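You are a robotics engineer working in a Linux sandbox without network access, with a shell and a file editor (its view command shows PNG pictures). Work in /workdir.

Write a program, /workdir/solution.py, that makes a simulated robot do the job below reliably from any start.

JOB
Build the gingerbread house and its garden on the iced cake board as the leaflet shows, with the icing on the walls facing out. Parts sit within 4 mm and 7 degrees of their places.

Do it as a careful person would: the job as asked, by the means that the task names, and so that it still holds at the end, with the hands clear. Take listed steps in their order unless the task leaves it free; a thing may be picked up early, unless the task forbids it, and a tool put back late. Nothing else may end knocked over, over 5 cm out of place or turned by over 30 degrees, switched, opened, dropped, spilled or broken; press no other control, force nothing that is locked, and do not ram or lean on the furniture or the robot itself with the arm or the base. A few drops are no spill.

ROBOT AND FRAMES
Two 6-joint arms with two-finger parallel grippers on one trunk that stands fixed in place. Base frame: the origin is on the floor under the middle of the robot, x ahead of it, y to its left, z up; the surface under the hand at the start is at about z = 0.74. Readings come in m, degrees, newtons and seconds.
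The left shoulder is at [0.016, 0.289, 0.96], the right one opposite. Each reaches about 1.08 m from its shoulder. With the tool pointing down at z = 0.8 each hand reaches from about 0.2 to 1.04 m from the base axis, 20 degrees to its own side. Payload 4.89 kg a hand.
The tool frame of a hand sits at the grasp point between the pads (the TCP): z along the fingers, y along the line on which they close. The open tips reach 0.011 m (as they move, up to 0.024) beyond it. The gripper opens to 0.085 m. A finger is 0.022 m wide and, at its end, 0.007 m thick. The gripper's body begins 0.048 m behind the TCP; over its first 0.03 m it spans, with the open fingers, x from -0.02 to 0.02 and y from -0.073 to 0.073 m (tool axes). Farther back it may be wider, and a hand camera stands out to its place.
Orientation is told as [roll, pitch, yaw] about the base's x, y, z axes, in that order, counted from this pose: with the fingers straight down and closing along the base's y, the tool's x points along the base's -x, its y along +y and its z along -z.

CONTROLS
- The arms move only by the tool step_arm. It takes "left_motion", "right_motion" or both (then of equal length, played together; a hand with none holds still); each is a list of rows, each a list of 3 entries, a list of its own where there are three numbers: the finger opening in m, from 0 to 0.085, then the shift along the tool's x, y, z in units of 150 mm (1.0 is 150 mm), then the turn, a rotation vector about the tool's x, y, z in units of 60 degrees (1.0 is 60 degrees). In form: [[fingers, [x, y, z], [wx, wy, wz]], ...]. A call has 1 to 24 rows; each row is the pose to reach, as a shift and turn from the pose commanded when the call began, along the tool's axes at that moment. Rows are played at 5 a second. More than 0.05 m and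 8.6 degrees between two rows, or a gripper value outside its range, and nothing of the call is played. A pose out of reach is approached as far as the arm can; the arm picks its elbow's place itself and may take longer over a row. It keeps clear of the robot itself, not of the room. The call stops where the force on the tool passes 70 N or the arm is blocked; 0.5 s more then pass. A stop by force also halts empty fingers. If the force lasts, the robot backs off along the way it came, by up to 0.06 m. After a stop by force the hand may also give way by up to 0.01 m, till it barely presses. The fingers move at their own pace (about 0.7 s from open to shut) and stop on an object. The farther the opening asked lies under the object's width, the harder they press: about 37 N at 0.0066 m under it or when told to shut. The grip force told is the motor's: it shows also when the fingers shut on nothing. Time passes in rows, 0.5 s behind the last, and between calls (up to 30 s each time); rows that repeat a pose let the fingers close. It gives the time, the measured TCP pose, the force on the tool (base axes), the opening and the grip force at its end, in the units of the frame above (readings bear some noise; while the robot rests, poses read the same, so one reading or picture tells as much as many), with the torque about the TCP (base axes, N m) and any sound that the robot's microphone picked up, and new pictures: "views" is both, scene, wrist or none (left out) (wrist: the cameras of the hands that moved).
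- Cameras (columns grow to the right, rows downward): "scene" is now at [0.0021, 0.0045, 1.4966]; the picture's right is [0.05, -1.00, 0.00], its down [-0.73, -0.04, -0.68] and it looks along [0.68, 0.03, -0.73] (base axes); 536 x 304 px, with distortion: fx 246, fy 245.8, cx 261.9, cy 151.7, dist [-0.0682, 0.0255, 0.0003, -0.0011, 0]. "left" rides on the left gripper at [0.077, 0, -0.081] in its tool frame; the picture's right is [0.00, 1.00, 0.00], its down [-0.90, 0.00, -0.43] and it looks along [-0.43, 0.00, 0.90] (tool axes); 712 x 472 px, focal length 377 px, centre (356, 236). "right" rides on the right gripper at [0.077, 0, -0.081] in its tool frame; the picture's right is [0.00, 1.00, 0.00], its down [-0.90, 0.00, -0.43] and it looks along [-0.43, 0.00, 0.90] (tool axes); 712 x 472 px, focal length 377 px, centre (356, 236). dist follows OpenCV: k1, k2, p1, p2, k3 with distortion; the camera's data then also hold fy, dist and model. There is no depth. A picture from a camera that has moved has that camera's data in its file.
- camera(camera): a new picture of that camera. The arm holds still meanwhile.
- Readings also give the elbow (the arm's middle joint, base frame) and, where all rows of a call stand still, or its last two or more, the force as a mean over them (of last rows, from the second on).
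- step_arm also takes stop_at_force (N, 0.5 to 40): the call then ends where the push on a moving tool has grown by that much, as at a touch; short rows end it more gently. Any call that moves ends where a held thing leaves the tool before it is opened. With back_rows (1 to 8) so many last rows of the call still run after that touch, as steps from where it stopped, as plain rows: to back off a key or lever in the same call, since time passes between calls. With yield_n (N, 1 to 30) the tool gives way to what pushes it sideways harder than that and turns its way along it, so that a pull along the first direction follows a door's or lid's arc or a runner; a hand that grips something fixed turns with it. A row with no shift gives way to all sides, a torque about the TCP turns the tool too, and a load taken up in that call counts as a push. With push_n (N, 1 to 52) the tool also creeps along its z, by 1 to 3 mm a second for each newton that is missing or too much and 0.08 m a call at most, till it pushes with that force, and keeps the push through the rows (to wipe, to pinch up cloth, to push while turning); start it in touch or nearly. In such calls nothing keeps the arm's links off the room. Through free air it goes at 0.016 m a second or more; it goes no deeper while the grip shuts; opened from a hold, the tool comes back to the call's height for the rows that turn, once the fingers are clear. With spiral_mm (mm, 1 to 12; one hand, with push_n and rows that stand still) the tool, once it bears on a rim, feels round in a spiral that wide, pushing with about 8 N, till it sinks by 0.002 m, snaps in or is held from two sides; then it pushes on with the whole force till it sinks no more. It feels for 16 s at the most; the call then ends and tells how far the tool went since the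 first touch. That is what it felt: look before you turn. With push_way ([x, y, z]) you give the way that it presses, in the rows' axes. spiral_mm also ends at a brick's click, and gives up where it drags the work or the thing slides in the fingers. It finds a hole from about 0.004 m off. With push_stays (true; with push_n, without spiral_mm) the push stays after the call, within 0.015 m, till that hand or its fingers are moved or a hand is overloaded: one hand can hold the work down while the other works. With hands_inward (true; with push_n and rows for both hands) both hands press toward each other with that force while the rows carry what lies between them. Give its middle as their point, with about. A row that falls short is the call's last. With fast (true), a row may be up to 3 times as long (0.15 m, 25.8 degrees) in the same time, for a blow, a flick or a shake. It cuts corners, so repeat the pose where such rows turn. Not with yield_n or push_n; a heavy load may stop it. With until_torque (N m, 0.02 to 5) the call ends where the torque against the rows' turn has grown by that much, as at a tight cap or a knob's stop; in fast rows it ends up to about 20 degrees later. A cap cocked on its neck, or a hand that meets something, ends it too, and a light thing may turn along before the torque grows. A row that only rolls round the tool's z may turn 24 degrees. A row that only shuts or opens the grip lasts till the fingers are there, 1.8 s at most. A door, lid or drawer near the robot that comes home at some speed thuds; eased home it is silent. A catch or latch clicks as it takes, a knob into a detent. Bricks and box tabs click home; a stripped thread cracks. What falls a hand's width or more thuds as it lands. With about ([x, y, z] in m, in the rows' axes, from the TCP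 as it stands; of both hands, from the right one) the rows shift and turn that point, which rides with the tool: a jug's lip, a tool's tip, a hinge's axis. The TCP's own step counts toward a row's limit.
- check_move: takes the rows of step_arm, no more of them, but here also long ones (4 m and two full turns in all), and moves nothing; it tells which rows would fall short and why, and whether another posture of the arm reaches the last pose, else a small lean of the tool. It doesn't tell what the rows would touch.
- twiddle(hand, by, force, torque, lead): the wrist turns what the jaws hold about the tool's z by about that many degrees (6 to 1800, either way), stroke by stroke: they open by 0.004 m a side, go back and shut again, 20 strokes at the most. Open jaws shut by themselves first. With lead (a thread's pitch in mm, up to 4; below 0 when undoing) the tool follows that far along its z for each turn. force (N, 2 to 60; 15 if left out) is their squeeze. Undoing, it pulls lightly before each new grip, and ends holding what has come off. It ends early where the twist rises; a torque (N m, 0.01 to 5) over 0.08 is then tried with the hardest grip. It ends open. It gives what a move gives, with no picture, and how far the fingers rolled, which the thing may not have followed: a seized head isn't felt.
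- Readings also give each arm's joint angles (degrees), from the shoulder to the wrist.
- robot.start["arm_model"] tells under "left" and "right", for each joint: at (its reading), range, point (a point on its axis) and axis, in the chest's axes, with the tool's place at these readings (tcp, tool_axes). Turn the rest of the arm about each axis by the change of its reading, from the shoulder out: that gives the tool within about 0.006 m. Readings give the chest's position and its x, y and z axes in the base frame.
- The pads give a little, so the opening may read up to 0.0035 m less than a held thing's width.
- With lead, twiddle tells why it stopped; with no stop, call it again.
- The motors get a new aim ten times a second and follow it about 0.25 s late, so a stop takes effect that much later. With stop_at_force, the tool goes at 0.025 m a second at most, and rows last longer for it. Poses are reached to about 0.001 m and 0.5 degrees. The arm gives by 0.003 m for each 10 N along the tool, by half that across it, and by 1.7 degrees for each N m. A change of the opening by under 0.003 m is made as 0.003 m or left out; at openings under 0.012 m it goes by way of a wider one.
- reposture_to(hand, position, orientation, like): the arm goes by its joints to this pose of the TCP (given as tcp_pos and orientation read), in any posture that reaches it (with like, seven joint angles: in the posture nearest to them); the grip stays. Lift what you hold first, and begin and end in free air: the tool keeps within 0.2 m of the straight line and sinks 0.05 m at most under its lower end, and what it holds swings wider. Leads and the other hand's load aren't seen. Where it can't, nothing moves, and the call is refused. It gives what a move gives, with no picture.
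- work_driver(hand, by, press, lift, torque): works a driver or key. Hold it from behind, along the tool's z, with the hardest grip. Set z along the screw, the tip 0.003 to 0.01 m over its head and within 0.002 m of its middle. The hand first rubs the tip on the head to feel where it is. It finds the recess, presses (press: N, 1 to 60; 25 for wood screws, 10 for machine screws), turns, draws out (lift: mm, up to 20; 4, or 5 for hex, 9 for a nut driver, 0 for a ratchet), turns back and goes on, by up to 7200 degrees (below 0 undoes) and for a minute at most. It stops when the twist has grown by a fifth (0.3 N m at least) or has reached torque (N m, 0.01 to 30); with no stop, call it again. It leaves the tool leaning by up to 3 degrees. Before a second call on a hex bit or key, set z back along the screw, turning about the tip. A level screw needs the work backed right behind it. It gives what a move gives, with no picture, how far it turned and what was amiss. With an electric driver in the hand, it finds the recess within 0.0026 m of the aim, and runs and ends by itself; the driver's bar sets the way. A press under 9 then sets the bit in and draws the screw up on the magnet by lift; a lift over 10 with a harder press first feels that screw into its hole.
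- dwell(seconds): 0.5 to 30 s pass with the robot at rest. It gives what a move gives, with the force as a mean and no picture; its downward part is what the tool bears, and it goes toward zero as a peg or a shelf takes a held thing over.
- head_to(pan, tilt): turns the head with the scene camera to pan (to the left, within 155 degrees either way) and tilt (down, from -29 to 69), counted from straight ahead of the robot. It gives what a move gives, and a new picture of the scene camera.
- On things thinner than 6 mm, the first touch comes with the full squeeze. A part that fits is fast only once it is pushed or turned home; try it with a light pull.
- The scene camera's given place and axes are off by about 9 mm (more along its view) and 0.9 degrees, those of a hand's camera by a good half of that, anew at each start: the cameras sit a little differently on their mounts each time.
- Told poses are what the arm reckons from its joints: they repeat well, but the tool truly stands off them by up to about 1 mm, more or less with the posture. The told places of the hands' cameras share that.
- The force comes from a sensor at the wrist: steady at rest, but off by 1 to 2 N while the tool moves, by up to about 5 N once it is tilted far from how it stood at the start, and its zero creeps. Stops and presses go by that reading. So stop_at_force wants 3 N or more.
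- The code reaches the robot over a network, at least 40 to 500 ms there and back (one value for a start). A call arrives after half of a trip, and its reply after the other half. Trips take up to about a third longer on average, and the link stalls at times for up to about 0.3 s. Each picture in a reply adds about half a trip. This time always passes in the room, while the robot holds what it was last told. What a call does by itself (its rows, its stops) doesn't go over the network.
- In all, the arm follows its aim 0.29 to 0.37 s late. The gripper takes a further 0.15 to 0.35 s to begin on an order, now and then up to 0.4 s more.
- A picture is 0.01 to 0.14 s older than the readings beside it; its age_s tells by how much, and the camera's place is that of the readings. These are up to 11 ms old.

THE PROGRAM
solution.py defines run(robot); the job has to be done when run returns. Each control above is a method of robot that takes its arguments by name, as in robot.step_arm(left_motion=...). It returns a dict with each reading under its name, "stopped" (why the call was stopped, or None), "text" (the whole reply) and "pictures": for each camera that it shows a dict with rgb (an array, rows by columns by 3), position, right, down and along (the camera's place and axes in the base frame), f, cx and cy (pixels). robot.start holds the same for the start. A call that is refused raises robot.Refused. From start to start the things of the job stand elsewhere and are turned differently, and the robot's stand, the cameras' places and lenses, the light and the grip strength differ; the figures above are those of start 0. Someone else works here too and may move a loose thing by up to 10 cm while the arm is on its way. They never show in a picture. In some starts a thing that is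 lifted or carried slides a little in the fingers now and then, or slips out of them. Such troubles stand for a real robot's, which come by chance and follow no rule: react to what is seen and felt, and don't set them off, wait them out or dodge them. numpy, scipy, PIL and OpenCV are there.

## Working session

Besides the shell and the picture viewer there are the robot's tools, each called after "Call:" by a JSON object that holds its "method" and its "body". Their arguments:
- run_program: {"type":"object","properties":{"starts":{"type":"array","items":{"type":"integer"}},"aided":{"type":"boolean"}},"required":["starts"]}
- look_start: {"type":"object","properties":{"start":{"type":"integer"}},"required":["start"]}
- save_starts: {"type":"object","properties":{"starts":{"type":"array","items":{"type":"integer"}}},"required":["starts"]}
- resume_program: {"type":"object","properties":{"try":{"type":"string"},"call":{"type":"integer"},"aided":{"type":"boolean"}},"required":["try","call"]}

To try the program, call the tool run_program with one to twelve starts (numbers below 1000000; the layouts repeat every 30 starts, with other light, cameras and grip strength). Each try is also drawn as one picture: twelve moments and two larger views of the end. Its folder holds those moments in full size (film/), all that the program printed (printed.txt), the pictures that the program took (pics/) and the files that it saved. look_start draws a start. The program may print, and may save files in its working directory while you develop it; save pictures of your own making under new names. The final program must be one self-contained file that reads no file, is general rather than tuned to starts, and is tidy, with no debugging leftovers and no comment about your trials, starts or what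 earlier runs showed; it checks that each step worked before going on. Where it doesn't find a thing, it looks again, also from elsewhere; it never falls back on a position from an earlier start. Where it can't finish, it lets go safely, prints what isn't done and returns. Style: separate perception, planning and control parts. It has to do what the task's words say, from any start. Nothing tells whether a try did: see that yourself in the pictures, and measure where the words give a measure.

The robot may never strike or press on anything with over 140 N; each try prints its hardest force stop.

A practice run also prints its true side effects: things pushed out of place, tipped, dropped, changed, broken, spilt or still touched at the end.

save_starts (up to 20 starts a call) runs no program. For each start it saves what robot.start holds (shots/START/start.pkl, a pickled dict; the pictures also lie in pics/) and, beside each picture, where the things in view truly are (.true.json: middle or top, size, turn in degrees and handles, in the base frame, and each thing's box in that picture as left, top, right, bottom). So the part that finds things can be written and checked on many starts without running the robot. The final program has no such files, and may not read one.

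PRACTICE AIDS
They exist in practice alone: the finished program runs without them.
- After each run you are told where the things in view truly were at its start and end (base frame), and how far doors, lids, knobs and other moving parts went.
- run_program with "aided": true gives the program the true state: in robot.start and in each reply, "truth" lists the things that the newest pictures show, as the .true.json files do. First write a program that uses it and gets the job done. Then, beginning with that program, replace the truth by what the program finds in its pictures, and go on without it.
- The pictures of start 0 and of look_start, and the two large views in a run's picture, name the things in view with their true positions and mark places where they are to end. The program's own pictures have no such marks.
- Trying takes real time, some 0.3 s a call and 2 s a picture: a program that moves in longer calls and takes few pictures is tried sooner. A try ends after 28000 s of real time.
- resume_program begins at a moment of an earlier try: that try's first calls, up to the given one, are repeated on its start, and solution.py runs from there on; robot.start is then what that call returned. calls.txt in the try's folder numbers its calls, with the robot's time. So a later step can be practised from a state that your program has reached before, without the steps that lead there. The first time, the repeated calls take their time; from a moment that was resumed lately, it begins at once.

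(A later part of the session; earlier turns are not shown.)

```bash
cd /workdir; cat src/38_world.py src/40_planning.py
```

```text
class World:
    """What is known of the table: the board, the parts yet to use and those built in."""

    def __init__(self):
        self.kinds = make_kinds()
        self.places = make_places(self.kinds)
        self.board = Body(board_shape(), None)
        self.stock, self.holders, self.built = [], [], {}

    @property
    def table_z(self):
        return self.board.pose[2, 3] - BOARD_HEIGHT * MM

    def site(self):
        return [self.board, *self.built.values()]

    def scene(self):
        return [*self.site(), *self.holders, *self.stock]

    def lacking(self, kind):
        wanted = sum(place.kind is kind and place not in self.built for place in self.places)
        return wanted - sum(part.kind is kind for part in self.stock)

    def seat(self, place):
        """Where a part has to go, given how the parts that carry it really stand."""
        planned = self.board.pose @ place.pose
        if not place.supports or not all(support in self.built for support in place.supports):
            return planned
        cloud, joints, moved = apply(planned, place.kind.shape.cloud), [], []
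        for support in place.supports:
            actual = self.built[support].pose
            ideal = nearest_turn(support.kind, self.board.pose @ support.pose, actual)
            near = cKDTree(apply(ideal, support.kind.shape.cloud)).query(cloud)[0] < 4 * MM
            joints.append(cloud[near].mean(0) + 10 * MM * np.array([X, Y, -X, -Y]))
            moved.append(apply(actual @ inverse(ideal), joints[-1]))
        joints, moved = np.vstack(joints), np.vstack(moved)
        a, b = joints - joints.mean(0), moved - moved.mean(0)
        twist = np.degrees(np.arctan2(np.cross(a, b)[:, 2].sum(), np.sum(a * b)))
        return pose(moved.mean(0)) @ turn(Z, twist) @ pose(-joints.mean(0)) @ planned

    def misfit(self, place, part):
        """How far (mm, degrees) a part is from its place on the board."""
        ideal = nearest_turn(part.kind, self.board.pose @ place.pose, part.pose)
        middle = pose(part.shape.middle)
        distance, angle = gap(ideal @ middle, part.pose @ middle)
        return distance / MM, angle


def nearest_turn(kind, target, actual):
    """Of the poses that are as good as the target for this kind, the nearest to the actual one."""
    if len(kind.turns) > 2:
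        return pose(target[:3, 3], swing(actual[:3, 2], target[:3, 2]) @ actual[:3, :3])
    return min((target @ turn(Z, angle) for angle in kind.turns), key=lambda t: gap(t, actual)[1])


def board_candidate(views, shape, centre, reach, height):
    """Where the lawn seems to lie, but for a half turn; None if it doesn't show."""
    carving = Carving(views, centre, reach, 6 * MM)
    found = carving.candidates(shape, pose(Z * height), range(0, 180, 3), 1)
    return found[0][1] if found and found[0][0] > 0.3 else None


def between_pads(hold, grip):
    """A part's pose in the tool frame, once the pads have squared it up and centred it."""
    pad = shift(z=tip_reach(grip.width) - 10)
    error = inverse(pad) @ hold @ grip.frame @ pad
    error = pose(error[:3, 3] * (1, 0, 1), spin(turn_vector(error[:3, :3]) * Y))
    return pad @ error @ inverse(grip.frame @ pad)


def hold_freedom(arm, scale):
    """How a held part can slide and turn between the pads."""
    pad = arm.pose @ shift(z=tip_reach(arm.width) - 10)
    roll = 4 if arm.width > 16.5 else 0.5
    return Freedom(scale * np.array([3, 0.5, 3]), scale * np.array([0.8, 4, roll]), (pad, [arm.load]))


def find_in_hand(views, arm, scene):
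    """Fits a held part, which may have slid in the fingers; gives how well it then matches."""
    part, pad = arm.load, arm.pose @ shift(z=tip_reach(arm.width) - 10)
    known, results = part.pose, []
    for slide, pitch in ((0, 0), (5, 0), (-5, 0), (10, 0), (3, 9), (3, -9), (8, 18), (8, -18)):
        part.pose = pad @ shift(z=slide) @ turn(Y, pitch) @ inverse(pad) @ known
        fit(views, [part], scene, [hold_freedom(arm, 1)], (10, 6, 4, 2))
        results.append((agreement(views, part, scene) * coverage(views, part, scene), part.pose))
        if results[-1][0] > 0.6:
            break
    score, part.pose = max(results, key=lambda result: result[0])
    return score


# ======================================================================================
# Planning
# ======================================================================================

ROLL_LIMIT = 166        # degrees that the wrist may roll either way
AMPLE = 40              # clearances are counted in millimetres, and only up to this
HOVER = 12              # a carried part first stops so far short of meeting anything


class Kinematics:
    """The reach and the bulk of one arm, elbow up."""

    def __init__(self, model, chest):
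        points = apply(chest, np.array(model["point"]))
        axes = np.array(model["axis"]) @ chest[:3, :3].T
        wrist = points[5] + axes[5] * ((points[6] - points[5]) @ axes[5])
        self.base = points[0]
        joints = np.array([points[1], points[3], points[4], wrist]) - self.base
        self.offsets = joints @ axes[1]
        in_plane = joints - np.outer(self.offsets, axes[1])
        self.upper, self.fore, self.wrist = np.linalg.norm(np.diff(in_plane, axis=0), axis=1)
        self.hand = np.linalg.norm(apply(chest, np.array(model["tcp"])) - wrist)

    def posture(self, position, direction):
        """The wrist's middle, the normal of the arm's plane, and the wrist's forward axis."""
        wrist = position - self.hand * direction - self.base
        aside = np.arcsin(np.clip(self.offsets[3] / np.hypot(*wrist[:2]), -1, 1))
        normal = bearing(np.degrees(np.arctan2(wrist[1], wrist[0]) - aside) + 90)
        return wrist, normal, unit(np.cross(direction, normal))

    def roll(self, frame):
        forward = self.posture(frame[:3, 3], frame[:3, 2])[2]
        return np.degrees(np.arctan2(-forward @ frame[:3, 1], -forward @ frame[:3, 0]))

    def tool(self, position, direction, roll):
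        """The tool's pose for a place, a direction of the fingers and a roll of the wrist."""
        forward = self.posture(position, direction)[2]
        axes = np.array([-forward, np.cross(forward, direction), direction]).T
        return pose(position, axes) @ turn(Z, -roll)

    def forearm_end(self, frame):
        wrist, normal, forward = self.posture(frame[:3, 3], frame[:3, 2])
        return wrist - self.wrist * forward - self.offsets[3] * normal, normal

    def slack(self, frame):
        """How many millimetres farther the arm could stretch with its elbow still bent."""
        return (self.upper + self.fore - np.linalg.norm(self.forearm_end(frame)[0])) / MM - 6

    def reaches(self, frame):
        end, normal = self.forearm_end(frame)
        return (self.slack(frame) > 0 and np.linalg.norm(end) > 0.16
                and abs(frame[:3, 2] @ normal) < 0.93 and abs(self.roll(frame)) < ROLL_LIMIT + 6)

    def spheres(self, frame):
        """Centres and radii of spheres that fill the arm."""
        end, normal = self.forearm_end(frame)
        span = np.linalg.norm(end)
        along = (span ** 2 + self.upper ** 2 - self.fore ** 2) / (2 * span)
        out = np.sqrt(max(0, self.upper ** 2 - along ** 2))
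        elbow = along * unit(end) + out * np.cross(unit(end), normal)
        inner, outer, _, last = np.outer(self.offsets, normal)
        wrist = frame[:3, 3] - self.hand * frame[:3, 2] - self.base
        links = [(inner, elbow + inner, 0.075, 6), (elbow + outer, end + outer, 0.055, 9),
                 (end + outer, end + last, 0.06, 4), (end + last, wrist, 0.06, 3),
                 (wrist, wrist + 0.07 * frame[:3, 2], 0.05, 3)]
        centres = np.vstack([np.linspace(a, b, count) for a, b, _, count in links]) + self.base
        return centres, np.concatenate([[radius] * count for *_, radius, count in links])


def box_distance(points, opening):
    """The distance (mm) of each point, given in the tool frame, from the hand."""
    low, high = hand_boxes(opening)
    points = (points / MM)[:, None]
    points[..., 1] = np.abs(points[..., 1])
    outside = np.maximum(0, np.maximum(low - points, points - high))
    return np.sqrt(np.min(np.sum(outside ** 2, axis=2), axis=1, initial=np.inf))


@dataclass
class Stance:
    """An arm at a pose, as something to keep clear of."""
    kinematics: Kinematics
    frame: np.ndarray
    opening: float

    def spheres(self):
        centres, radii = self.kinematics.spheres(self.frame)
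        hand = apply(self.frame, hand_shape(self.opening).cloud)
        return np.vstack([centres, hand]), np.r_[radii, np.zeros(len(hand))]


class Room:
    """The free space for one arm: over the table, round the things on it, and not behind them."""

    def __init__(self, world, kinematics, stances=(), without=(), headroom=TRAY_HEIGHT):
        self.kinematics = kinematics
        self.floor = world.table_z + headroom * MM
        points = np.vstack([body.cloud() for body in world.scene() if body not in without])
        self.points = points[points[:, 2] > world.table_z + TRAY_HEIGHT * MM]
        self.tree = cKDTree(self.points)
        spheres = [stance.spheres() for stance in stances] + [(np.zeros((1, 3)), [0])]
        self.centres, self.radii = (np.concatenate(column) for column in zip(*spheres))
        outline = np.vstack([body.cloud()[::7] for body in [world.board, *world.holders]])
        self.lanes = np.arange(-1, 1, 0.02)
        sideways = np.maximum(0, np.abs(self.lanes[:, None] - outline[:, 1]) - 0.08)
        self.back = np.max(outline[:, 0] - np.minimum(sideways, 0.04), axis=1) + 0.055
        self.back += np.maximum(0, np.abs(self.lanes - world.board.pose[1, 3]) - 0.33) * 2
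        self.table_z = world.table_z

    def before_back(self, points):
        """How far (m) points are from the leaflet's space, which leans back behind the kit."""
        height = points[:, 2] - self.table_z
        ahead = np.interp(points[:, 1], self.lanes, self.back) + 0.3 * height - points[:, 0]
        return np.maximum(ahead, height - 0.3)

    def clearance(self, frame, opening, load=None):
        """The least room (mm) round an arm at a pose; load is a cloud in the tool frame."""
        local = apply(inverse(frame), self.points)
        local = local[(local[:, 2] < 0.065) & (np.abs(local[:, 1]) < 0.115)
                      & (np.abs(local[:, 0] - 0.02) < 0.12)]
        centres, radii = self.kinematics.spheres(frame)
        corners = apply(frame, hand_shape(opening).corners)
        to_other = np.linalg.norm(centres[:, None] - self.centres, axis=2) - self.radii
        beside = box_distance(apply(inverse(frame), self.centres), opening) * MM - self.radii
        gaps = [box_distance(local, opening) * MM, corners[:, 2] - self.floor,
                self.before_back(corners) + 0.01, self.before_back(centres) - radii + 0.01,
                self.tree.query(centres, distance_upper_bound=0.13)[0] - radii - 0.01,
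                centres[:, 2] - radii - self.floor - 0.01,
                to_other.min(1) - radii - 0.02, beside - 0.02]
        if load is not None:
            load = apply(frame, load)
            to_other = np.linalg.norm(load[::6, None] - self.centres, axis=2) - self.radii
            gaps += [self.tree.query(load, distance_upper_bound=AMPLE * MM)[0],
                     load[:, 2] - self.floor, self.before_back(load) + 0.01, to_other - 0.01]
        return min(np.min(values, initial=AMPLE * MM) for values in gaps) / MM


def sweep(kinematics, start, end, step):
    """Poses along a straight line; the wrist rolls the way that stays within its limits."""
    rolls = kinematics.roll(start), kinematics.roll(end)

    def at(share):
        place, direction = (start[:3, k] + share * (end[:3, k] - start[:3, k]) for k in (3, 2))
        return kinematics.tool(place, unit(direction), rolls[0] + share * (rolls[1] - rolls[0]))

    probes = [at(share) for share in np.linspace(0, 1, 9)]
    distance, angle = np.max([gap(a, b) for a, b in zip(probes, probes[1:])], axis=0) * 8
    count = int(max(distance / (step * MM), angle / (step * 0.17))) + 1
    return [at((k + 1) / count) for k in range(count)]


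def route(room, start, goal, openings, load=None):
    """The corners of the lowest free way from start to goal, or None."""
    kinematics = room.kinematics
    ends = [(frame[:3, 3], room.clearance(frame, opening, load))
            for frame, opening in zip((start, goal), openings)]

    def free(a, b, opening):
        frames = sweep(kinematics, a, b, 22)
        for frame in frames[1::2] + frames[::2]:
            wanted = min(18, *(0.7 * room_there - 1 + 200 * np.linalg.norm(frame[:3, 3] - place)
                               for place, room_there in ends))
            if not kinematics.reaches(frame) or room.clearance(frame, opening, load) < wanted:
                return False
        return True

    def above(frame, height):
        frame = pose(Z * max(0, height - frame[2, 3])) @ frame
        inward = unit((kinematics.base - frame[:3, 3]) * (1, 1, 0))
        return pose(inward * 1.3 * MM * max(0, 4 - kinematics.slack(frame))) @ frame

    lowest = min(start[2, 3], goal[2, 3])
    highest = max(start[2, 3], goal[2, 3], room.floor + 0.2)
    for inward in (0, 0.1, 0.2):
        for height in np.arange(lowest, highest + 0.13, 0.025):
            up, over = above(start, height), above(goal, height)
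            across = sweep(kinematics, up, over, 22)
            middle = [pose(-inward * X) @ across[len(across) // 2]] * (inward > 0)
            corners = [start, up, *middle, over, goal]
            widths = [max(openings)] * (len(corners) - 2) + [openings[1]]
            legs = [leg for leg in zip(corners, corners[1:], widths) if np.any(leg[0] != leg[1])]
            if all(free(*leg) for leg in legs):
                return [leg[1] for leg in legs]
    return None


def load_cloud(shape, hold):
    """A held shape as a thin cloud in the tool frame."""
    return apply(hold, np.vstack([shape.corners, shape.cloud[thinned(shape.cloud, 7 * MM)]]))


def stand_off(part_shape, grip):
    """How far (mm) a hand backs off from a grip for its tips to be well clear of the part."""
    points = apply(inverse(grip.frame), part_shape.cloud) / MM
    return tip_reach(grip.width) - points[np.abs(points[:, 0]) < 25, 2].min() + 18


def wide(grip):
    """The opening with which the fingers come to a grip and leave it."""
    return min(FULLY_OPEN, grip.width + 14)


@dataclass
class Plan:
    arm: "Arm"
    part: Part
    grip: Grip
    place: Place
    turn: float     # which of the equal poses at the place the part is to take
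    cost: float


def pose_cost(room, frames, opening):
    """What speaks against an arm's taking these poses; infinite if it can't."""
    kinematics = room.kinematics
    if not all(kinematics.reaches(f) and abs(kinematics.roll(f)) < ROLL_LIMIT for f in frames):
        return np.inf
    clearance = min(room.clearance(frame, opening) for frame in frames)
    slack = min(kinematics.slack(frame) for frame in frames)
    if clearance < 0.5 or slack < 6:
        return np.inf
    return 8 / clearance + 25 / slack + (kinematics.roll(frames[0]) / 150) ** 4


def choose_plan(world, arms, place, parts):
    """The arm, part and grip that suit both the picking up and the putting in; or None."""
    best, seat, kind = None, world.seat(place), place.kind
    for arm, part in itertools.product(arms, parts):
        room = Room(world, arm.kinematics, without=[part])
        detour = (6 * np.linalg.norm((part.middle() - arm.kinematics.base) * (0.3, 1, 0))
                  + 6 * np.linalg.norm(part.middle() - seat[:3, 3]))
        for grip in sorted(kind.grips, key=lambda grip: grip.cost):
            bound = (best.cost if best else np.inf) - detour - grip.cost
            if bound <= 0:
                break
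            back, pick = shift(z=-stand_off(kind.shape, grip)), part.pose @ grip.frame
            picking = pose_cost(room, [pick, pick @ back, shift(z=40) @ pick], wide(grip))
            for angle in kind.turns if picking < bound else ():
                put, hover = (seat @ shift(z=height) @ turn(Z, angle) @ grip.frame
                              for height in (0, kind.entry + HOVER))
                cost = picking + abs(arm.kinematics.roll(pick) - arm.kinematics.roll(put)) / 200
                if cost < bound:
                    cost += pose_cost(room, [put, put @ back, hover], wide(grip))
                if cost < bound:
                    best, bound = Plan(arm, part, grip, place, angle, cost + detour + grip.cost), cost
    return best


def looking_at(target, azimuth, elevation, distance):
    """The pose of a hand camera that looks along a bearing and down at a target."""
    cosine, sine, _ = bearing(elevation)
    along, right = cosine * bearing(azimuth) - sine * Z, bearing(azimuth + 90)
    return pose(target - distance * along, np.array([right, np.cross(along, right), along]).T)


def viewpoints(room, arm, body, scene, hands, other_eye):
    """Tool poses from which an arm's camera sees a body well, the best first."""
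    target, options = body.middle(), []
    chosen = spread_out(body, 120)
    for azimuth, elevation in itertools.product(range(-140, 141, 20), (22, 34, 48)):
        for distance in (0.22, 0.26, 0.31, 0.38):
            eye = looking_at(target, azimuth, elevation, distance)
            frame = eye @ inverse(arm.mount.pose)
            if (arm.outward * (eye[1, 3] - target[1]) > -0.05 and room.kinematics.reaches(frame)
                    and room.clearance(frame, FULLY_OPEN) > 24):
                area = Camera(arm.lens, eye, hands).exposure(body, scene, chosen)[1].sum()
                stereo = np.linalg.norm(np.cross(eye[:3, 2], unit(target - other_eye)))
                way = gap(frame, arm.pose)[0]
                options.append((np.sqrt(area) * (0.4 + stereo) / (1 + 0.6 * way), frame))
                break
    return [frame for _, frame in sorted(options, key=lambda option: -option[0])]
```

```bash
cd /workdir; cat src/50_control.py src/60_job.py
```

```text
# ======================================================================================
# Control
# ======================================================================================

class Trouble(Exception):
    """A step didn't work out."""


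class Arm:
    """One arm with its gripper and camera."""

    def __init__(self, robot, side):
        start = robot.start
        self.robot, self.side = robot, side
        self.outward = 1 if side == "left" else -1
        chest = pose(start["chest position"], np.array(start["chest axes"]).T)
        self.kinematics = Kinematics(start["arm_model"][side], chest)
        self.offset = np.eye(4)     # from the told pose to the one that the camera bears out
        self.load = self.hold = None
        self.read(start)
        self.opening = min(FULLY_OPEN, round(self.width))
        self.lens = self.picture or robot.camera(camera=side)["pictures"][side]
        self.mount = Body(None, inverse(self.pose) @ camera_pose(self.lens))
        self.neutral = neutral_colour(self.lens)

    def read(self, reply):
        angles = Rotation.from_euler("xyz", reply[self.side + "_orientation"], degrees=True)
        self.told = pose(reply[self.side + "_tcp_pos"], angles.as_matrix() * (-1, 1, -1))
        self.width = reply[self.side + "_opening"] / MM
        self.squeeze = reply[self.side + "_gripper_force"]
        self.picture = (reply.get("pictures") or {}).get(self.side)
        if self.load:
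            self.load.pose = self.pose @ self.hold

    @property
    def pose(self):
        return self.told @ self.offset

    def stance(self):
        return Stance(self.kinematics, self.pose, round(self.width))

    def hand(self):
        return Body(hand_shape(round(self.width)), self.pose)

    def play(self, frames, guard=None, look=False):
        """Moves through poses, one a row. True unless a touch of guard newtons ended it."""
        frames = list(frames) + list(frames[-1:]) * (2 if look else 1)
        origin = self.pose
        while frames:
            batch, frames = frames[:21], frames[21:]
            steps = [inverse(origin) @ frame for frame in batch]
            rows = [[self.opening * MM, (step[:3, 3] / 0.15).tolist(),
                     (np.degrees(turn_vector(step[:3, :3])) / 60).tolist()] for step in steps]
            options = {self.side + "_motion": rows}
            if guard:
                options["stop_at_force"] = guard
            if look and not frames:
                options["views"] = "wrist"
            reply = self.robot.step_arm(**options)
            self.read(reply)
            if self.load and "left the tool" in (reply["stopped"] or ""):
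                name, self.load = self.load.kind.name, None
                raise Trouble(f"the {name} slipped out of the fingers")
            if reply["stopped"] and guard:
                self.picture = None
                return False
            distance, angle = gap(self.pose, batch[-1])
            if reply["stopped"] or distance > 8 * MM or angle > 3:
                raise Trouble(f"the {self.side} arm didn't get through: {reply['stopped']}")
            origin = batch[-1]
        return True

    def follow(self, corners, opening=None, look=False):
        """Travels through free air."""
        self.opening = opening or self.opening
        frames = []
        for a, b in zip([self.pose, *corners], corners):
            frames += frames[-1:] + sweep(self.kinematics, a, b, 36 if self.load else 47)
        self.play(frames or [self.pose], look=look)

    def glide(self, goal, speed, guard=None, look=False):
        """A short straight move at so many millimetres a second."""
        start = self.pose
        distance, angle = gap(start, goal)
        count = int(max(5 * distance / MM / speed, angle / 3)) + 1
        twist = turn_vector(start[:3, :3].T @ goal[:3, :3])
        shares = np.arange(1, count + 1) / count
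        return self.play([pose(start[:3, 3] + share * (goal - start)[:3, 3],
                               start[:3, :3] @ spin(share * twist)) for share in shares], guard, look)

    def settle(self, goal, speed, guard):
        """Glides to a pose and takes up what the arm falls short of it."""
        for _ in range(3):
            if not self.glide(goal, speed, guard):
                return False
            distance, angle = gap(self.pose, goal)
            if distance < 0.5 * MM and angle < 0.4:
                break
        return True

    def fingers(self, opening):
        self.opening = opening
        self.play([self.pose])

    def pinch(self, grip):
        """Shuts gently, as the parts are brittle. True if something of the right width is held."""
        for attempt in range(5):
            if attempt:
                self.fingers(grip.width + 7 + attempt)
            self.fingers(grip.width - grip.squeeze)
            if self.squeeze > 2 - 0.3 * attempt:
                return abs(self.width - grip.width) < 2.5
            if self.width < grip.width - max(0.8, grip.squeeze - 0.5):
                break
        return False


# ======================================================================================
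# The job
# ======================================================================================

class Builder:
    def __init__(self, robot):
        self.robot = robot
        self.world = World()
        self.arms = [Arm(robot, "left"), Arm(robot, "right")]
        self.headroom = 125     # over the table, till all that stands on it has been found

    def other(self, arm):
        return self.arms[arm is self.arms[0]]

    # ---- moving and looking ----------------------------------------------------------

    def room(self, arm, stances=()):
        return Room(self.world, arm.kinematics, [self.other(arm).stance(), *stances],
                    [arm.load], self.headroom)

    def try_travel(self, arm, goals, opening=None, look=False):
        """Takes an arm to the first of the goals to which there is a free way."""
        room = self.room(arm)
        load = load_cloud(arm.load.shape, arm.hold) if arm.load else None
        openings = round(arm.width), round(opening or arm.width)
        for goal in goals:
            if arm.kinematics.reaches(goal) and room.clearance(goal, openings[1], load) > 0:
                corners = route(room, arm.pose, goal, openings, load)
                if corners is not None:
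                    arm.offset = np.eye(4)
                    arm.follow(corners, opening, look)
                    return True
        return False

    def travel(self, arm, goals, opening=None, look=False):
        if not self.try_travel(arm, goals, opening, look):
            self.park(self.other(arm))
            if not self.try_travel(arm, goals, opening, look):
                raise Trouble(f"the {arm.side} arm has no free way")

    def park(self, arm):
        """Takes an arm up and to its own side, clear of the board."""
        goals = []
        for back, out, up in itertools.product((0.12, 0.2), (0.4, 0.3), (0.26, 0.33)):
            place = self.world.board.pose[:3, 3] + (-back, arm.outward * out, up)
            place[0] = max(place[0], 0.42)
            goals.append(arm.kinematics.tool(place, -Z, np.clip(arm.kinematics.roll(arm.pose), -90, 90)))
        return self.try_travel(arm, goals)

    def view(self, arm):
        picture = arm.picture or self.robot.camera(camera=arm.side)["pictures"][arm.side]
        arm.picture = None
        return View(picture, arm.pose @ arm.mount.pose, arm.neutral, [a.hand() for a in self.arms])

    def look_around(self, arm, target, angles):
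        """Views of a point from about these (azimuth, elevation, distance), as far as they can be had."""
        views = []
        for azimuth, elevation, distance in angles:
            goals = [looking_at(target, azimuth * share, elevation + steeper, distance + farther)
                     @ inverse(arm.mount.pose) for share, steeper, farther
                     in itertools.product((1, 0.7, 0.4), (0, -12, 12, -24), (0, 0.05))]
            room = self.room(arm)
            goals = [goal for goal in goals if room.clearance(goal, FULLY_OPEN) > 12]
            if self.try_travel(arm, goals, FULLY_OPEN, look=True):
                views.append(self.view(arm))
        return views

    # ---- finding the kit -------------------------------------------------------------

    def find_board(self):
        """A first, rough place for the board, from the head's camera."""
        world, picture = self.world, self.robot.start["pictures"]["scene"]
        for pan, tilt in ((0, 48), (30, 50), (-30, 50), (0, 65), (0, 48)):
            view = View(picture, camera_pose(picture), neutral_colour(picture),
                        [arm.hand() for arm in self.arms])
            world.board.pose = board_candidate([view], world.board.shape, (0.65, 0), 0.6,
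                                               TABLE_Z + BOARD_HEIGHT * MM)
            if world.board.pose is not None:
                return
            for arm in self.arms:
                aside = (0.5, 0.45 * arm.outward, TABLE_Z + 0.35)
                arm.follow([arm.kinematics.tool(np.array(aside), -Z, 0)])
            picture = self.robot.head_to(pan=pan, tilt=tilt)["pictures"]["scene"]
        raise Trouble("the cake board is nowhere to be seen")

    def adjust(self, seen, bodies, freedoms, reaches, millimetres):
        """Fits bodies to the views of both hands, and with them how each camera sits."""
        views = sum(seen.values(), [])
        mounts = [Freedom(millimetres, millimetres / 8, (arm.mount.pose, [arm.mount]),
                          *((view.pose, [view]) for view in own)) for arm, own in seen.items()]
        postures = [own_freedom(view, 0.4, 0.06) for view in views]
        fit(views, bodies, self.world.scene(), freedoms + mounts + postures, reaches)

    def calibrate(self, arm, seen):
        """Looks at the board from several sides to learn its place and the camera's."""
        board, side = self.world.board, arm.outward
        for distance in (0.3, 0.36):
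            angles = [(25 * side, 46, distance), (-35 * side, 75, distance),
                      (-60 * side, 42, distance + 0.03), (-115 * side, 50, distance)]
            views = self.look_around(arm, board.pose[:3, 3], angles)
            starts = [board.pose]
            if not seen:
                found = board_candidate(views, board.shape, board.pose[:2, 3], 0.3, board.pose[2, 3])
                starts = [(board.pose if found is None else found) @ turn(Z, a) for a in (0, 180)]
            things = [board, arm.mount, *views]
            before, results = [thing.pose for thing in things[1:]], []
            for start in starts:
                for thing, frame in zip(things, [start, *before]):
                    thing.pose = frame
                spread = ((1, 1, 0.3), (0.01, 0.01, 0.3)) if seen else ((15, 15, 1), (0.01, 0.01, 4))
                self.adjust({arm: views}, [board], [own_freedom(board, *spread)], (24, 14, 8, 4, 2), 6)
                results.append((agreement(views, board, [board]), [thing.pose for thing in things]))
            score, frames = max(results, key=lambda result: result[0])
            for thing, frame in zip(things, frames):
                thing.pose = frame
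            if score > 0.6 and len(views) > 2:
                seen[arm] = views
                return
            arm.mount.pose = before[0]
        raise Trouble(f"the {arm.side} camera can't make out the board")

    def search(self, views, centre):
        """Adds to the stock the lacking parts that these views show round a point."""
        world, carving = self.world, Carving(views, centre, 0.26)
        for kind in world.kinds.values():
            if views and world.lacking(kind) > 0:
                for part in find_parts(carving, kind, world.lacking(kind), world.scene(), world.table_z):
                    world.stock.append(part)
                    world.holders += holder_of(part)

    def search_beside_board(self, arm, ahead=0.0, out=0.33, twist=0):
        centre = self.world.board.pose[:3, 3] + (ahead, arm.outward * out, 0.02)
        angles = [((azimuth + twist) * arm.outward, elevation, 0.36)
                  for azimuth, elevation in ((-65, 55), (-15, 72), (10, 48), (55, 55))]
        views = self.look_around(arm, centre, angles)
        self.search(views, centre)
        return views

    def survey(self):
        world, seen = self.world, {}
        self.find_board()
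        self.park(self.arms[1])
        for arm in self.arms:
            self.calibrate(arm, seen)
            seen[arm] += self.search_beside_board(arm)
        for (ahead, out, twist), arm in itertools.product(((-0.1, 0.38, 20), (0.08, 0.28, -20)), self.arms):
            if any(world.lacking(kind) for kind in world.kinds.values()):
                seen[arm] += self.search_beside_board(arm, ahead, out, twist)
        freedoms = [level_freedom(part.middle(), [part], (2, 2, 0.5), 2) for part in world.stock]
        freedoms.append(own_freedom(world.board, (1, 1, 0.3), (0.02, 0.02, 0.3)))
        self.adjust(seen, [world.board, *world.stock], freedoms, (3, 2), 1.5)
        self.headroom = TRAY_HEIGHT

    # ---- measuring on the board ------------------------------------------------------

    def measure(self, arms, loose=(), play=0.5):
        """Looks with these hands and brings the site, the hands and their loads up to date."""
        world, seen = self.world, {arm: self.view(arm) for arm in arms}
        views, scene, site = list(seen.values()), world.scene(), world.site()
        loads = [arm.load for arm in arms if arm.load]

        def freedoms():
            return [Freedom((1, 1, 0.05), (0.01, 0.01, 0.4), (world.board.pose, site)),
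                    *(Freedom(0.7, 0.12, (view.pose, [view] + [arm.load] * bool(arm.load)))
                      for arm, view in seen.items())]

        shared = freedoms()
        fit(views, site, scene, shared, (6, 3))
        for arm in arms:
            if arm.load:
                find_in_hand(views, arm, scene)
                shared.append(hold_freedom(arm, 0.5))
        shared += [level_freedom(part.middle(), [part], play, 1.5 * play) for part in loose]
        fit(views, site + loads, scene, shared, (6, 3, 2) if play > 1 else (3, 2))
        for arm, view in seen.items():
            arm.offset = inverse(arm.told) @ view.pose @ inverse(arm.mount.pose)
            if arm.load:
                arm.hold = inverse(arm.pose) @ arm.load.pose
        return views

    # ---- one part --------------------------------------------------------------------

    def post_watcher(self, plan):
        """Brings the other hand to where its camera will see the part go in."""
        arm, watcher, kind = plan.arm, self.other(plan.arm), plan.part.kind
        seat = self.world.seat(plan.place) @ turn(Z, plan.turn)
        ghost = Body(kind.shape, seat @ shift(z=kind.entry + HOVER))
        put, hover = seat @ plan.grip.frame, ghost.pose @ plan.grip.frame
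        away = put @ shift(z=-stand_off(kind.shape, plan.grip))
        stances = [Stance(arm.kinematics, frame, wide(plan.grip))
                   for frame in (put, away, shift(z=30) @ hover)]
        self.world.holders.append(ghost)
        room, scene = self.room(watcher, stances), self.world.scene()
        self.world.holders.remove(ghost)
        goals = viewpoints(room, watcher, ghost, scene, [Body(hand_shape(plan.grip.width), hover)],
                           (hover @ arm.mount.pose)[:3, 3])
        if not self.try_travel(watcher, goals[:6], FULLY_OPEN):
            raise Trouble(f"the {watcher.side} hand finds no place to watch from")

    def fetch(self, plan):
        """Looks at the part once more from just over it, grips it and lifts it."""
        arm, part, grip = plan.arm, plan.part, plan.grip
        back = shift(z=-stand_off(part.shape, grip))
        self.travel(arm, [part.pose @ grip.frame @ back], wide(grip))
        self.post_watcher(plan)
        view, scene = self.view(arm), self.world.scene()
        fit([view], [part], scene, [level_freedom(part.middle(), [part], (2, 2, 0.4), (0.5, 0.5, 2))],
            (8, 4, 3, 2))
        if agreement([view], part, scene) * coverage([view], part, scene) < 0.3:
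            raise Trouble(f"the {part.kind.name} isn't where it was")
        goal = part.pose @ grip.frame
        if not (arm.glide(goal @ shift(z=-4), 25, 5) and arm.settle(goal, 15, 5) and arm.pinch(grip)):
            arm.fingers(wide(grip))
            arm.glide(arm.pose @ back, 40)
            raise Trouble(f"the fingers got no hold of the {part.kind.name}")
        arm.load, arm.hold = part, between_pads(inverse(arm.pose) @ part.pose, grip)
        start = arm.pose
        arm.play([shift(z=height) @ start for height in (1.5, 4, 8, 13, 19, 26, 33, 40)])

    def put_in(self, plan):
        """Carries the part over its place, lines it up and lowers it till it sits."""
        world, arm, part, place = self.world, plan.arm, plan.part, plan.place
        kind, supports = part.kind, [world.built[support] for support in place.supports]
        hover = world.seat(place) @ turn(Z, plan.turn) @ shift(z=kind.entry + HOVER)
        self.travel(arm, [hover @ inverse(arm.hold)], look=True)

        def seat():
            return nearest_turn(kind, world.seat(place), part.pose)

        def tool(height, aside=(0, 0)):
            return seat() @ shift(*aside, height) @ inverse(arm.hold)

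        def short_of_seat():
            foot = kind.shape.corners * (len(kind.turns) <= 2)
            return (apply(inverse(seat()) @ part.pose, foot) - foot)[:, 2].max() / MM

        for aside in ((0, 0), (0, 0), (1, 0), (-1, 0), (0, 1), (0, -1)):
            self.measure(self.arms, supports)
            if gap(arm.pose, tool(kind.entry + HOVER))[1] > 3:
                arm.glide(tool(kind.entry + HOVER), 25, 4, look=True)
                self.measure(self.arms, supports)
            _ = (arm.settle(tool(kind.entry + 3, aside), 20, 4)
                 and (kind.entry < 40 or arm.glide(tool(kind.entry / 2 + 3, aside), 15, 4))
                 and arm.glide(tool(2, aside), 10, 4) and arm.glide(tool(-0.3, aside), 5, 3, look=True))
            self.measure(self.arms, supports)
            if short_of_seat() < 1.6:
                return
            arm.glide(tool(kind.entry + 6), 20, look=True)
        raise Trouble(f"the {kind.name} doesn't go into its place")

    def let_go(self, plan):
        world, arm, part = self.world, plan.arm, plan.part
        arm.load = None
        arm.fingers(wide(plan.grip) - 4)
        world.stock.remove(part)
        world.built[plan.place] = part
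        arm.glide(arm.pose @ shift(z=-stand_off(part.shape, plan.grip)), 50, look=True)
        views = self.measure(self.arms, [part], play=2)
        distance, angle = world.misfit(plan.place, part)
        if distance > 3.3 or angle > 6 or coverage(views, part, world.scene()) < 0.6:
            print(f"The {part.kind.name} sits {distance:.1f} mm and {angle:.0f} degrees off.")

    def fill(self, place):
        parts = [part for part in self.world.stock if part.kind is place.kind]
        plan = choose_plan(self.world, self.arms, place, parts)
        if not plan:
            raise Trouble(f"no hand can take a {place.kind.name} to its place")
        self.fetch(plan)
        self.put_in(plan)
        self.let_go(plan)

    def build(self):
        self.survey()
        for place in self.world.places:
            if all(support in self.world.built for support in place.supports):
                try:
                    self.fill(place)
                except Trouble as trouble:
                    print(f"Trouble: {trouble}.")
                    if any(arm.load for arm in self.arms):
                        return
        for arm in self.arms:
            self.park(arm)


def run(robot):
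    Builder(robot).build()
```

```bash
cd /workdir; cat dev/debug.py dev/mock.py dev/lib.py
```

```text
# ---- practice-only logging ----
import pickle as _pk, time as _tm
np.set_printoptions(precision=1, suppress=True, linewidth=200)
def _six(T): return np.r_[T[:3, 3] * 1000, np.degrees(turn_vector(T[:3, :3]))]
class _Rec:
    def __init__(s, r):
        s.r = r; s.start = r.start; s.Refused = r.Refused; s.n = 0; s.t = 0
        s.f = None if getattr(r, 'offline', 0) else open('replies.pkl', 'wb'); s.put('start', {}, r.start)
    def put(s, name, kw, o):
        if s.f: _pk.dump((s.n, name, kw, {**o, 'pictures': {c: {k: v for k, v in p.items() if k != 'rgb'} for c, p in (o.get('pictures') or {}).items()}}), s.f); s.f.flush()
    def __getattr__(s, name):
        def call(**kw):
            o = getattr(s.r, name)(**kw); s.n += 1; s.t = o.get('time_s', s.t); s.put(name, kw, o)
            for c, p in (o.get('pictures') or {}).items(): p['tag'] = f'{s.n:03d}_{c}'
            if o.get('stopped') or o.get('heard'): _log('   !', (o.get('stopped') or '')[:90], o.get('heard'), o.get('left_force'), o.get('right_force'))
            return o
        return call
_R = None; _SN = []
def _log(*a): print(f'[{_R.n} {_R.t:.0f}s c{_tm.process_time():.0f}]', *a, flush=True)
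def _after(cls, name, f):
    old = getattr(cls, name)
    def new(s, *a, **k):
        r = old(s, *a, **k); f(s, r, *a, **k); return r
    setattr(cls, name, new)
def _snap(b, label, views):
    w = b.world
    ent = (label, [(v.tag, v.pose, v.neutral, [(next(o for o in range(86) if hand_boxes(o)[0][0, 1] * MM >= h.shape.solids[0].vertices[:, 1].min() - 1e-6), h.pose) for h in v.hands]) for v in views], w.board.pose,
           [(p.kind.name, p.pose, 'built') for p in w.built.values()] + [(p.kind.name, p.pose, 'held' if any(a.load is p for a in b.arms) else 'stock') for p in w.stock],
           [(next(k.name for k in w.kinds.values() if k.holder is h.shape), h.pose) for h in w.holders])
    _SN.append(ent)
    if _R.f:
        with open('snaps.pkl', 'ab') as f: _pk.dump(ent, f)
def _v(s, r, picture, frame, neutral, *a, **k): s.tag = picture.get('tag'); s.neutral = neutral
_after(View, '__init__', _v)
def _cal(b, r, arm, seen): _log('calib', arm.side, _six(inverse(pose([.077, 0, -.081], np.array([[0, 1, 0], [-.9026, 0, -.4305], [-.4305, 0, .9026]]).T)) @ arm.mount.pose), 'board', _six(b.world.board.pose), round(agreement(seen[arm], b.world.board, [b.world.board]), 2)); _snap(b, 'calib', seen[arm])
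_after(Builder, 'calibrate', _cal)
def _se(b, r, views, centre, *a, **k):
    sc = b.world.scene(); _log('search', len(views), ' '.join(f'{p.kind.name[:6]}:{merit(views, p, sc):.2f}' for p in b.world.stock if np.abs(p.middle() - centre).max() < .26)); _snap(b, 'search', views)
_after(Builder, 'search', _se)
def _su(b, r):
    for p in b.world.stock: print('   ', p.kind.name, p.middle() * 1000, _six(p.pose)[3:])
_after(Builder, 'survey', _su)
_cp = choose_plan
def choose_plan(world, arms, place, parts, *a, **k):
    global _PL
    p = _PL = _cp(world, arms, place, parts, *a, **k)
    if p: _log('PLAN', world.places.index(place), place.kind.name, p.arm.side, 'lean', round(np.degrees(np.arccos(np.clip(-p.grip.frame[2, 2], -1, 1)))), 'at', p.grip.frame[:3, 3] * 1000, 'rolls', round(p.arm.kinematics.roll(p.part.pose @ p.grip.frame)), round(p.arm.kinematics.roll(world.seat(place) @ turn(Z, p.turn) @ p.grip.frame)), 'cost', round(p.cost, 1))
    return p
_after(Arm, 'fingers', lambda s, r, o: o < s.width + .5 and o < 33 and s.squeeze + (o < 13) > .9 and _log('   fingers', round(o, 2), round(s.width, 1), s.squeeze))
def _vw(b, r, arm): b.lastview = r
_after(Builder, 'view', _vw)
_pi = Arm.pinch
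def _pinch(s, grip):
    if _PL and not _B.other(s).load:
        sc = _B.world.scene(); v = [_B.lastview]; _snap(_B, 'pick ' + _PL.part.kind.name, v)
        _log('   pick agr', round(agreement(v, _PL.part, sc), 2), 'cov', round(coverage(v, _PL.part, sc), 2), 'err', _six(inverse(_PL.part.pose @ grip.frame) @ s.pose))
    return _pi(s, grip)
Arm.pinch = _pinch
def _me(b, views, arms, *a, **k):
    w = b.world; sc = w.scene(); p = _PL.part if _PL else None; _snap(b, 'measure ' + (p.kind.name if p else ''), views)
    if p not in sc: return
    _log('   rel', _six(inverse(nearest_turn(p.kind, w.seat(_PL.place), p.pose)) @ p.pose), 'slid', _six(_PL.arm.hold @ _PL.grip.frame) if _PL.arm.load else np.array(w.misfit(_PL.place, p)),
         'agr', *[f'{agreement([v], p, sc):.2f}' for v in views], 'cov', f'{coverage(views, p, sc):.2f}', 'board', *[f'{agreement([v], w.board, sc):.2f}' for v in views], 'off', *[f'{np.linalg.norm(a.offset[:3, 3]) * 1000:.1f}' for a in arms])
_after(Builder, 'measure', _me)
def _bi(b, r, *a):
    global _B; _B = b
_after(Builder, '__init__', _bi)
_run = run; _PL = None
def run(robot):
    global _R
    _R = _Rec(robot); _run(_R); _log('END built', len(_B.world.built))
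import sys
exec(open('/workdir/dev/lib.py').read())
RGB={WHITE:(1.25,1.25,1.22),BLACK:(.17,.16,.15),LAWN:(.7,.92,.53),STONE:(.7,.47,.36),GINGER:(.85,.54,.32),CHOCOLATE:(.5,.38,.33),AMBER:(.9,.65,.34),GREEN:(.31,.58,.34),RED:(1.2,.42,.35),YELLOW:(1.25,1.03,.24)}
NOM=pose([.077,0,-.081],np.array([[0,1,0],[-.9026,0,-.4305],[-.4305,0,.9026]]).T); NOM[:3,:3]=Rotation.from_matrix(NOM[:3,:3]).as_matrix()
def iced(k):
    ex=[]
    for side,(x0,x1),(z0,z1),on in k.icing:
        if on:
            for s in (-1,1):
                for z in np.linspace(z0+1,z1-1,3): ex.append(block((min(s*x0,s*x1),side*4-.5,z-1.4),(max(s*x0,s*x1),side*4+.5,z+1.4),WHITE))
                for x in np.linspace(x0+1,x1-1,2): ex.append(block((s*x-1.2,side*4-.5,z0),(s*x+1.2,side*4+.5,z1),WHITE))
    return Shape(k.shape.solids+ex) if ex else k.shape
class Mock:
    offline=True
    class Refused(Exception): pass
    def __init__(s,n,events=()):
        s.rng=np.random.default_rng(n); st=pickle.load(open(f'/workdir/shots/{n%30}/start.pkl','rb')); s.st=st; s.events=list(events)
        s.K=make_kinds(); s.places=make_places(s.K); s.board,s.parts=true_layout(n,s.K,board_shape()); s.holders=[h for p in s.parts for h in holder_of(p)]; s.look={k:iced(k) for k in s.K.values()}
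        H=('left','right'); s.cmd={h:told(st,h) for h in H}; s.tcp=dict(s.cmd); s.open={h:85. for h in H}; s.held={h:None for h in H}; s.t=0; s.pics=0; s.calls=0; s.store={}
        s.mount={h:NOM@pose(s.rng.normal(0,.004,3),spin(s.rng.normal(0,.006,3))) for h in H}; s.kin={h:Kinematics(st['arm_model'][h],pose([0,0,.96])) for h in H}
        s.start={**st,**s.reply(H)}; s.start['pictures']['scene']=st['pictures']['scene']; s.hits=[]
    def true(s,h): p=s.tcp[h][:3,3]; return pose(.0005*np.sin(p[[1,2,0]]*7+(h=='left')*2+s.tcp[h][:3,0]))@s.tcp[h]
    def pic(s,h):
        s.pics+=1; T=s.tcp[h]@NOM; d=dict(position=T[:3,3],right=T[:3,0],down=T[:3,1],along=T[:3,2],f=376.8,cx=356.,cy=236.,rgb=np.zeros((472,712,3)))
        col,own,sh=render(Camera(d,s.true(h)@s.mount[h]),[s.board]+s.holders+[Body(s.look[p.kind],p.pose) for p in s.parts]+[Body(hand_shape(round(s.open[g])),s.true(g)) for g in s.tcp],2)
        im=np.array([RGB[c] for c in range(10)]+[(1,1,1)],np.float32)[col]*sh[:,:,None]
        im=cv2.GaussianBlur(cv2.resize(im,(712,472),interpolation=cv2.INTER_AREA),(0,0),.7)*np.float32([180,170,158]); d['rgb']=np.clip(im,0,255).astype(np.uint8); s.store[f'{s.calls:03d}_{h}']=cv2.imencode('.png',d['rgb'][:,:,::-1])[1]; return d
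    def reply(s,cams=(),stopped=None):
        o=dict(stopped=stopped,time_s=s.t,pictures={h:s.pic(h) for h in cams})
        for h,T in s.tcp.items():
            o[h+'_tcp_pos']=np.round(T[:3,3],4).tolist(); o[h+'_orientation']=np.round(Rotation.from_matrix(T[:3,:3]*(-1,1,-1)).as_euler('xyz',degrees=True),1).tolist()
            o[h+'_opening']=s.open[h]*MM; o[h+'_gripper_force']=3.5*bool(s.held[h]); o[h+'_force']=[0,0,0]
        return o
    def camera(s,camera): s.t+=.4; s.calls+=1; return s.reply([camera])
    def step_arm(s,views=None,stop_at_force=None,**kw):
        s.calls+=1; (k,rows),=kw.items(); h=k[:-7]; C=s.cmd[h]; assert len(rows)<=24; prev=np.eye(4); stopped=None
        for op,d,w in rows:
            D=pose(np.array(d)*.15,spin(np.radians(np.array(w)*60))); a,b=gap(prev,D); prev=D
            if a>.05 or b>8.6 or not 0<=op<=.085: raise s.Refused(f'{a} {b} {op}')
        for op,d,w in rows:
            T=C@pose(np.array(d)*.15,spin(np.radians(np.array(w)*60))); moved=gap(T,s.cmd[h])[0]; s.t+=max(.2,moved/.025*bool(stop_at_force)); op/=MM
            if s.kin[h].slack(T)<-6 or abs(s.kin[h].roll(T))>175: print('MOCK unreachable',h); break
            if moved>1e-5 or gap(T,s.cmd[h])[1]>.01: s.tcp[h]=pose(-.0005*unit(T[:3,3]-s.cmd[h][:3,3])+s.rng.normal(0,.0001,3))@T
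            s.cmd[h]=T; F=s.true(h)
            if s.held[h]:
                p,hold=s.held[h]; p.pose=F@hold
                if op>s.open[h]+1:
                    s.held[h]=None; s.open[h]=op
                    if not any(s.held.values()): s.settle(p)
            elif op<s.open[h]:
                was=s.open[h]; s.open[h]=op; s.t+=.5
                for p in s.parts:
                    L=apply(inverse(F),p.cloud())/MM; L=L[(abs(L[:,0])<11)&(L[:,2]<tip_reach(op))&(L[:,2]>tip_reach(op)-38)&(abs(L[:,1])<was/2)]
                    if len(L) and np.ptp(L[:,1])>op:
                        g=min(p.kind.grips+getattr(p.kind,'spare_grips',[]),key=lambda g:gap(p.pose@g.frame,F)[1]+gap(p.pose@g.frame,F)[0]*1000); s.open[h]=g.width-.2; hold=inverse(F)@p.pose
                        s.held[h]=(p,between_pads(hold,g) if len(p.kind.turns)<3 else shift(y=-(L[:,1].max()+L[:,1].min())/2)@hold)
            else: s.open[h]=op
            for e in list(s.events):
                r=e(s,h)
                if r: s.events.remove(e); stopped=r if isinstance(r,str) else None
            for p in s.parts:
                if s.held[h] and p is s.held[h][0]: continue
                if np.linalg.norm(p.middle()-F[:3,3])<.22:
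                    if box_distance(apply(inverse(F),p.cloud()),round(s.open[h])).min()<.01: s.hits.append((s.calls,h,p.kind.name))
                    if s.held[h] and not stop_at_force and moved>.009 and cKDTree(p.cloud()).query(s.held[h][0].cloud()[::3],distance_upper_bound=.003)[0].min()<.003: s.hits.append((s.calls,'load',p.kind.name))
            if stopped: break
        s.t+=.8; return s.reply([h] if views else [],stopped)
    def settle(s,p):
        for pl in s.places:
            if pl.kind is p.kind:
                I=nearest_turn(p.kind,s.board.pose@pl.pose,p.pose); e=six(inverse(I)@p.pose)
                if np.linalg.norm(e[:3])<6: s.errs.append(np.abs(e)); p.pose=I@shift(*np.clip(e[:2],-.6,.6),0); return
        print('MOCK let go elsewhere',p.kind.name,six(p.pose))
if __name__=='__main__':
    exec(open('/workdir/dev/debug.py').read())
    for n in map(int,sys.argv[1:]):
        m=Mock(n); m.errs=[]; t=time.time(); run(m); print('MOCK',n,'placed',len(m.errs),'maxerr',np.max(m.errs,0) if m.errs else 0,'sim',round(m.t),'pics',m.pics,'calls',m.calls,'hits',sorted(set(m.hits)),'real',round(time.time()-t),flush=True)
        pickle.dump((m.store,_SN),open('/tmp/mock.pkl','wb')); _SN.clear()
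import glob,pickle,time
for f in sorted(glob.glob('/workdir/src/*.py')): exec(compile(open(f).read(),f,'exec'))
np.set_printoptions(precision=2,suppress=True,linewidth=160)
def draw(view,bodies,scene,sc=2,crop=None,reach=3):
    im=cv2.resize(np.clip(view.rgb[:,:,::-1]*170,0,255).astype(np.uint8),None,fx=sc,fy=sc,interpolation=cv2.INTER_CUBIC)
    for b in bodies:
        o=Outline(view,b,scene); o.match(reach); e=o.errors()
        for p,f,r in zip(o.pixels(),o.found,e):
            c=(255,0,255) if not f else (255,255,0) if abs(r)<0.7 else (0,255,255) if r>0 else (255,0,0)
            cv2.circle(im,tuple(np.round(((p+.5)*sc-.5)*16).astype(int)),20,c,-1,cv2.LINE_AA,4)
    if crop is not None:
        c,w,h=crop; c=np.clip(view.project(c),[w/2,h/2],view.size-[w/2,h/2]); x,y=((c-[w/2,h/2])*sc).astype(int); im=im[y:y+int(h*sc),x:x+int(w*sc)]
    return im
def pack(ims,cols):
    H=max(i.shape[0] for i in ims);W=max(i.shape[1] for i in ims)
    ims=[cv2.copyMakeBorder(i,0,H-i.shape[0],0,W-i.shape[1],0) for i in ims]
    while len(ims)%cols: ims.append(np.zeros_like(ims[0]))
    return np.vstack([np.hstack(ims[i:i+cols]) for i in range(0,len(ims),cols)])
def six(T): return np.r_[T[:3,3]*1000,np.degrees(turn_vector(T[:3,:3]))]
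import json
def told(o,h): return pose(o[h+'_tcp_pos'],Rotation.from_euler('xyz',o[h+'_orientation'],degrees=True).as_matrix()@np.diag([-1,1,-1]))
def true_layout(n,K,BS):
    T={}
    for f in glob.glob(f'/workdir/shots/{n%30}/pics/*.true.json'):
        for t in json.load(open(f))['things']: T[(t['name'],tuple(t['centre']))]=t
    g=lambda nm:[t for t in T.values() if t['name']==nm]
    P=lambda t,z:pose([*t['centre'][:2],z])@turn(Z,t['yaw'])
    board=Body(BS,P(g('iced cake board')[0],.748)); parts=[]
    def add(nm,F): parts.append(Part(K[nm].shape,F,K[nm]))
    for nm in('side wall','door gable','window gable'):
        for t in g(nm): add(nm,P(t,.75))
    for t in g('roof panel'): add('roof panel',P(t,.75)@shift(y=6.4))
    add('ridge bar',P(g('chocolate ridge bar')[0],.75)@turn(Z,90))
    F=P(g('wafer chimney')[0],.75)
    for nm,x,y,z in (('chimney',0,0,23),('yellow gumdrop',-50,0,23),('green gumdrop',50,0,23),('red gumdrop',100,0,23),('lollipop',150,0,3),('low tree half',-35,65,0),('low tree half',50,65,0),('tall tree half',-35,115,0),('tall tree half',50,115,0),('fence',135,65,0),('fence',135,115,0)): add(nm,F@shift(x,y,z))
    return board,parts
def render(cam,bodies,sc=1):
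    """z-buffer: returns colour id, body index, shade"""
    W,H=cam.size*sc; dep=np.zeros((H,W),np.float32); col=np.full((H,W),-1,np.int8); own=np.full((H,W),-1,np.int16); sh=np.ones((H,W),np.float32)
    f=cam.focal*sc; c=(cam.centre+.5)*sc-.5; U=((np.arange(W)-c[0])/f).astype(np.float32); Vv=((np.arange(H)-c[1])/f).astype(np.float32)
    for i,b in enumerate(bodies):
        T=inverse(cam.pose)@b.pose
        for s in b.shape.solids:
            L=apply(T,s.vertices)
            if L[:,2].min()<.01: continue
            F=L[:,:2]/L[:,2:]*f+c
            if F[:,0].max()<0 or F[:,1].max()<0 or F[:,0].min()>W or F[:,1].min()>H: continue
            Nn=s.normal@T[:3,:3].T; d=np.sum(Nn*apply(T,s.anchor),1); up=s.normal@b.pose[2,:3]
            if not hasattr(s,'loops'):
                s.loops=[]
                for k in range(len(d)):
                    e=np.flatnonzero(s.face==k); cut=[j+1 for j in range(len(e)-1) if s.head[e[j]]!=s.tail[e[j+1]]]; s.loops.append(np.split(s.tail[e],cut))
            for k in np.flatnonzero(d<-1e-6):
                P=F[s.loops[k][0]]; x0,y0=np.maximum(np.floor(P.min(0)).astype(int),0); x1,y1=np.minimum(np.ceil(P.max(0)).astype(int)+1,(W,H))
                if x1<=x0 or y1<=y0: continue
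                m=np.zeros((y1-y0,x1-x0),np.uint8); cv2.fillPoly(m,[np.round((F[l]-(x0,y0))*16).astype(np.int32) for l in s.loops[k]],1,8,4)
                iz=np.minimum((np.float32(Nn[k,0]/d[k])*U[x0:x1]+np.float32(Nn[k,2]/d[k]))+np.float32(Nn[k,1]/d[k])*Vv[y0:y1,None],np.float32(1/L[s.loops[k][0],2].min()))
                w=np.s_[y0:y1,x0:x1]; m=(m>0)&(iz>dep[w]); dep[w][m]=iz[m]; col[w][m]=s.colour; own[w][m]=i; sh[w][m]=.78+.22*up[k]
    return col,own,sh
PAL={WHITE:(235,235,235),BLACK:(0,0,0),LAWN:(90,200,140),GINGER:(30,100,190),CHOCOLATE:(160,40,100),AMBER:(255,200,0),GREEN:(0,110,0),RED:(0,0,255),YELLOW:(0,255,255)}
def labels(v): return np.clip(sum(v.mask(c)[:,:,None]*np.array(p) for c,p in PAL.items())/(1e-3+sum(v.mask(c) for c in PAL))[:,:,None],0,255).astype(np.uint8)
```

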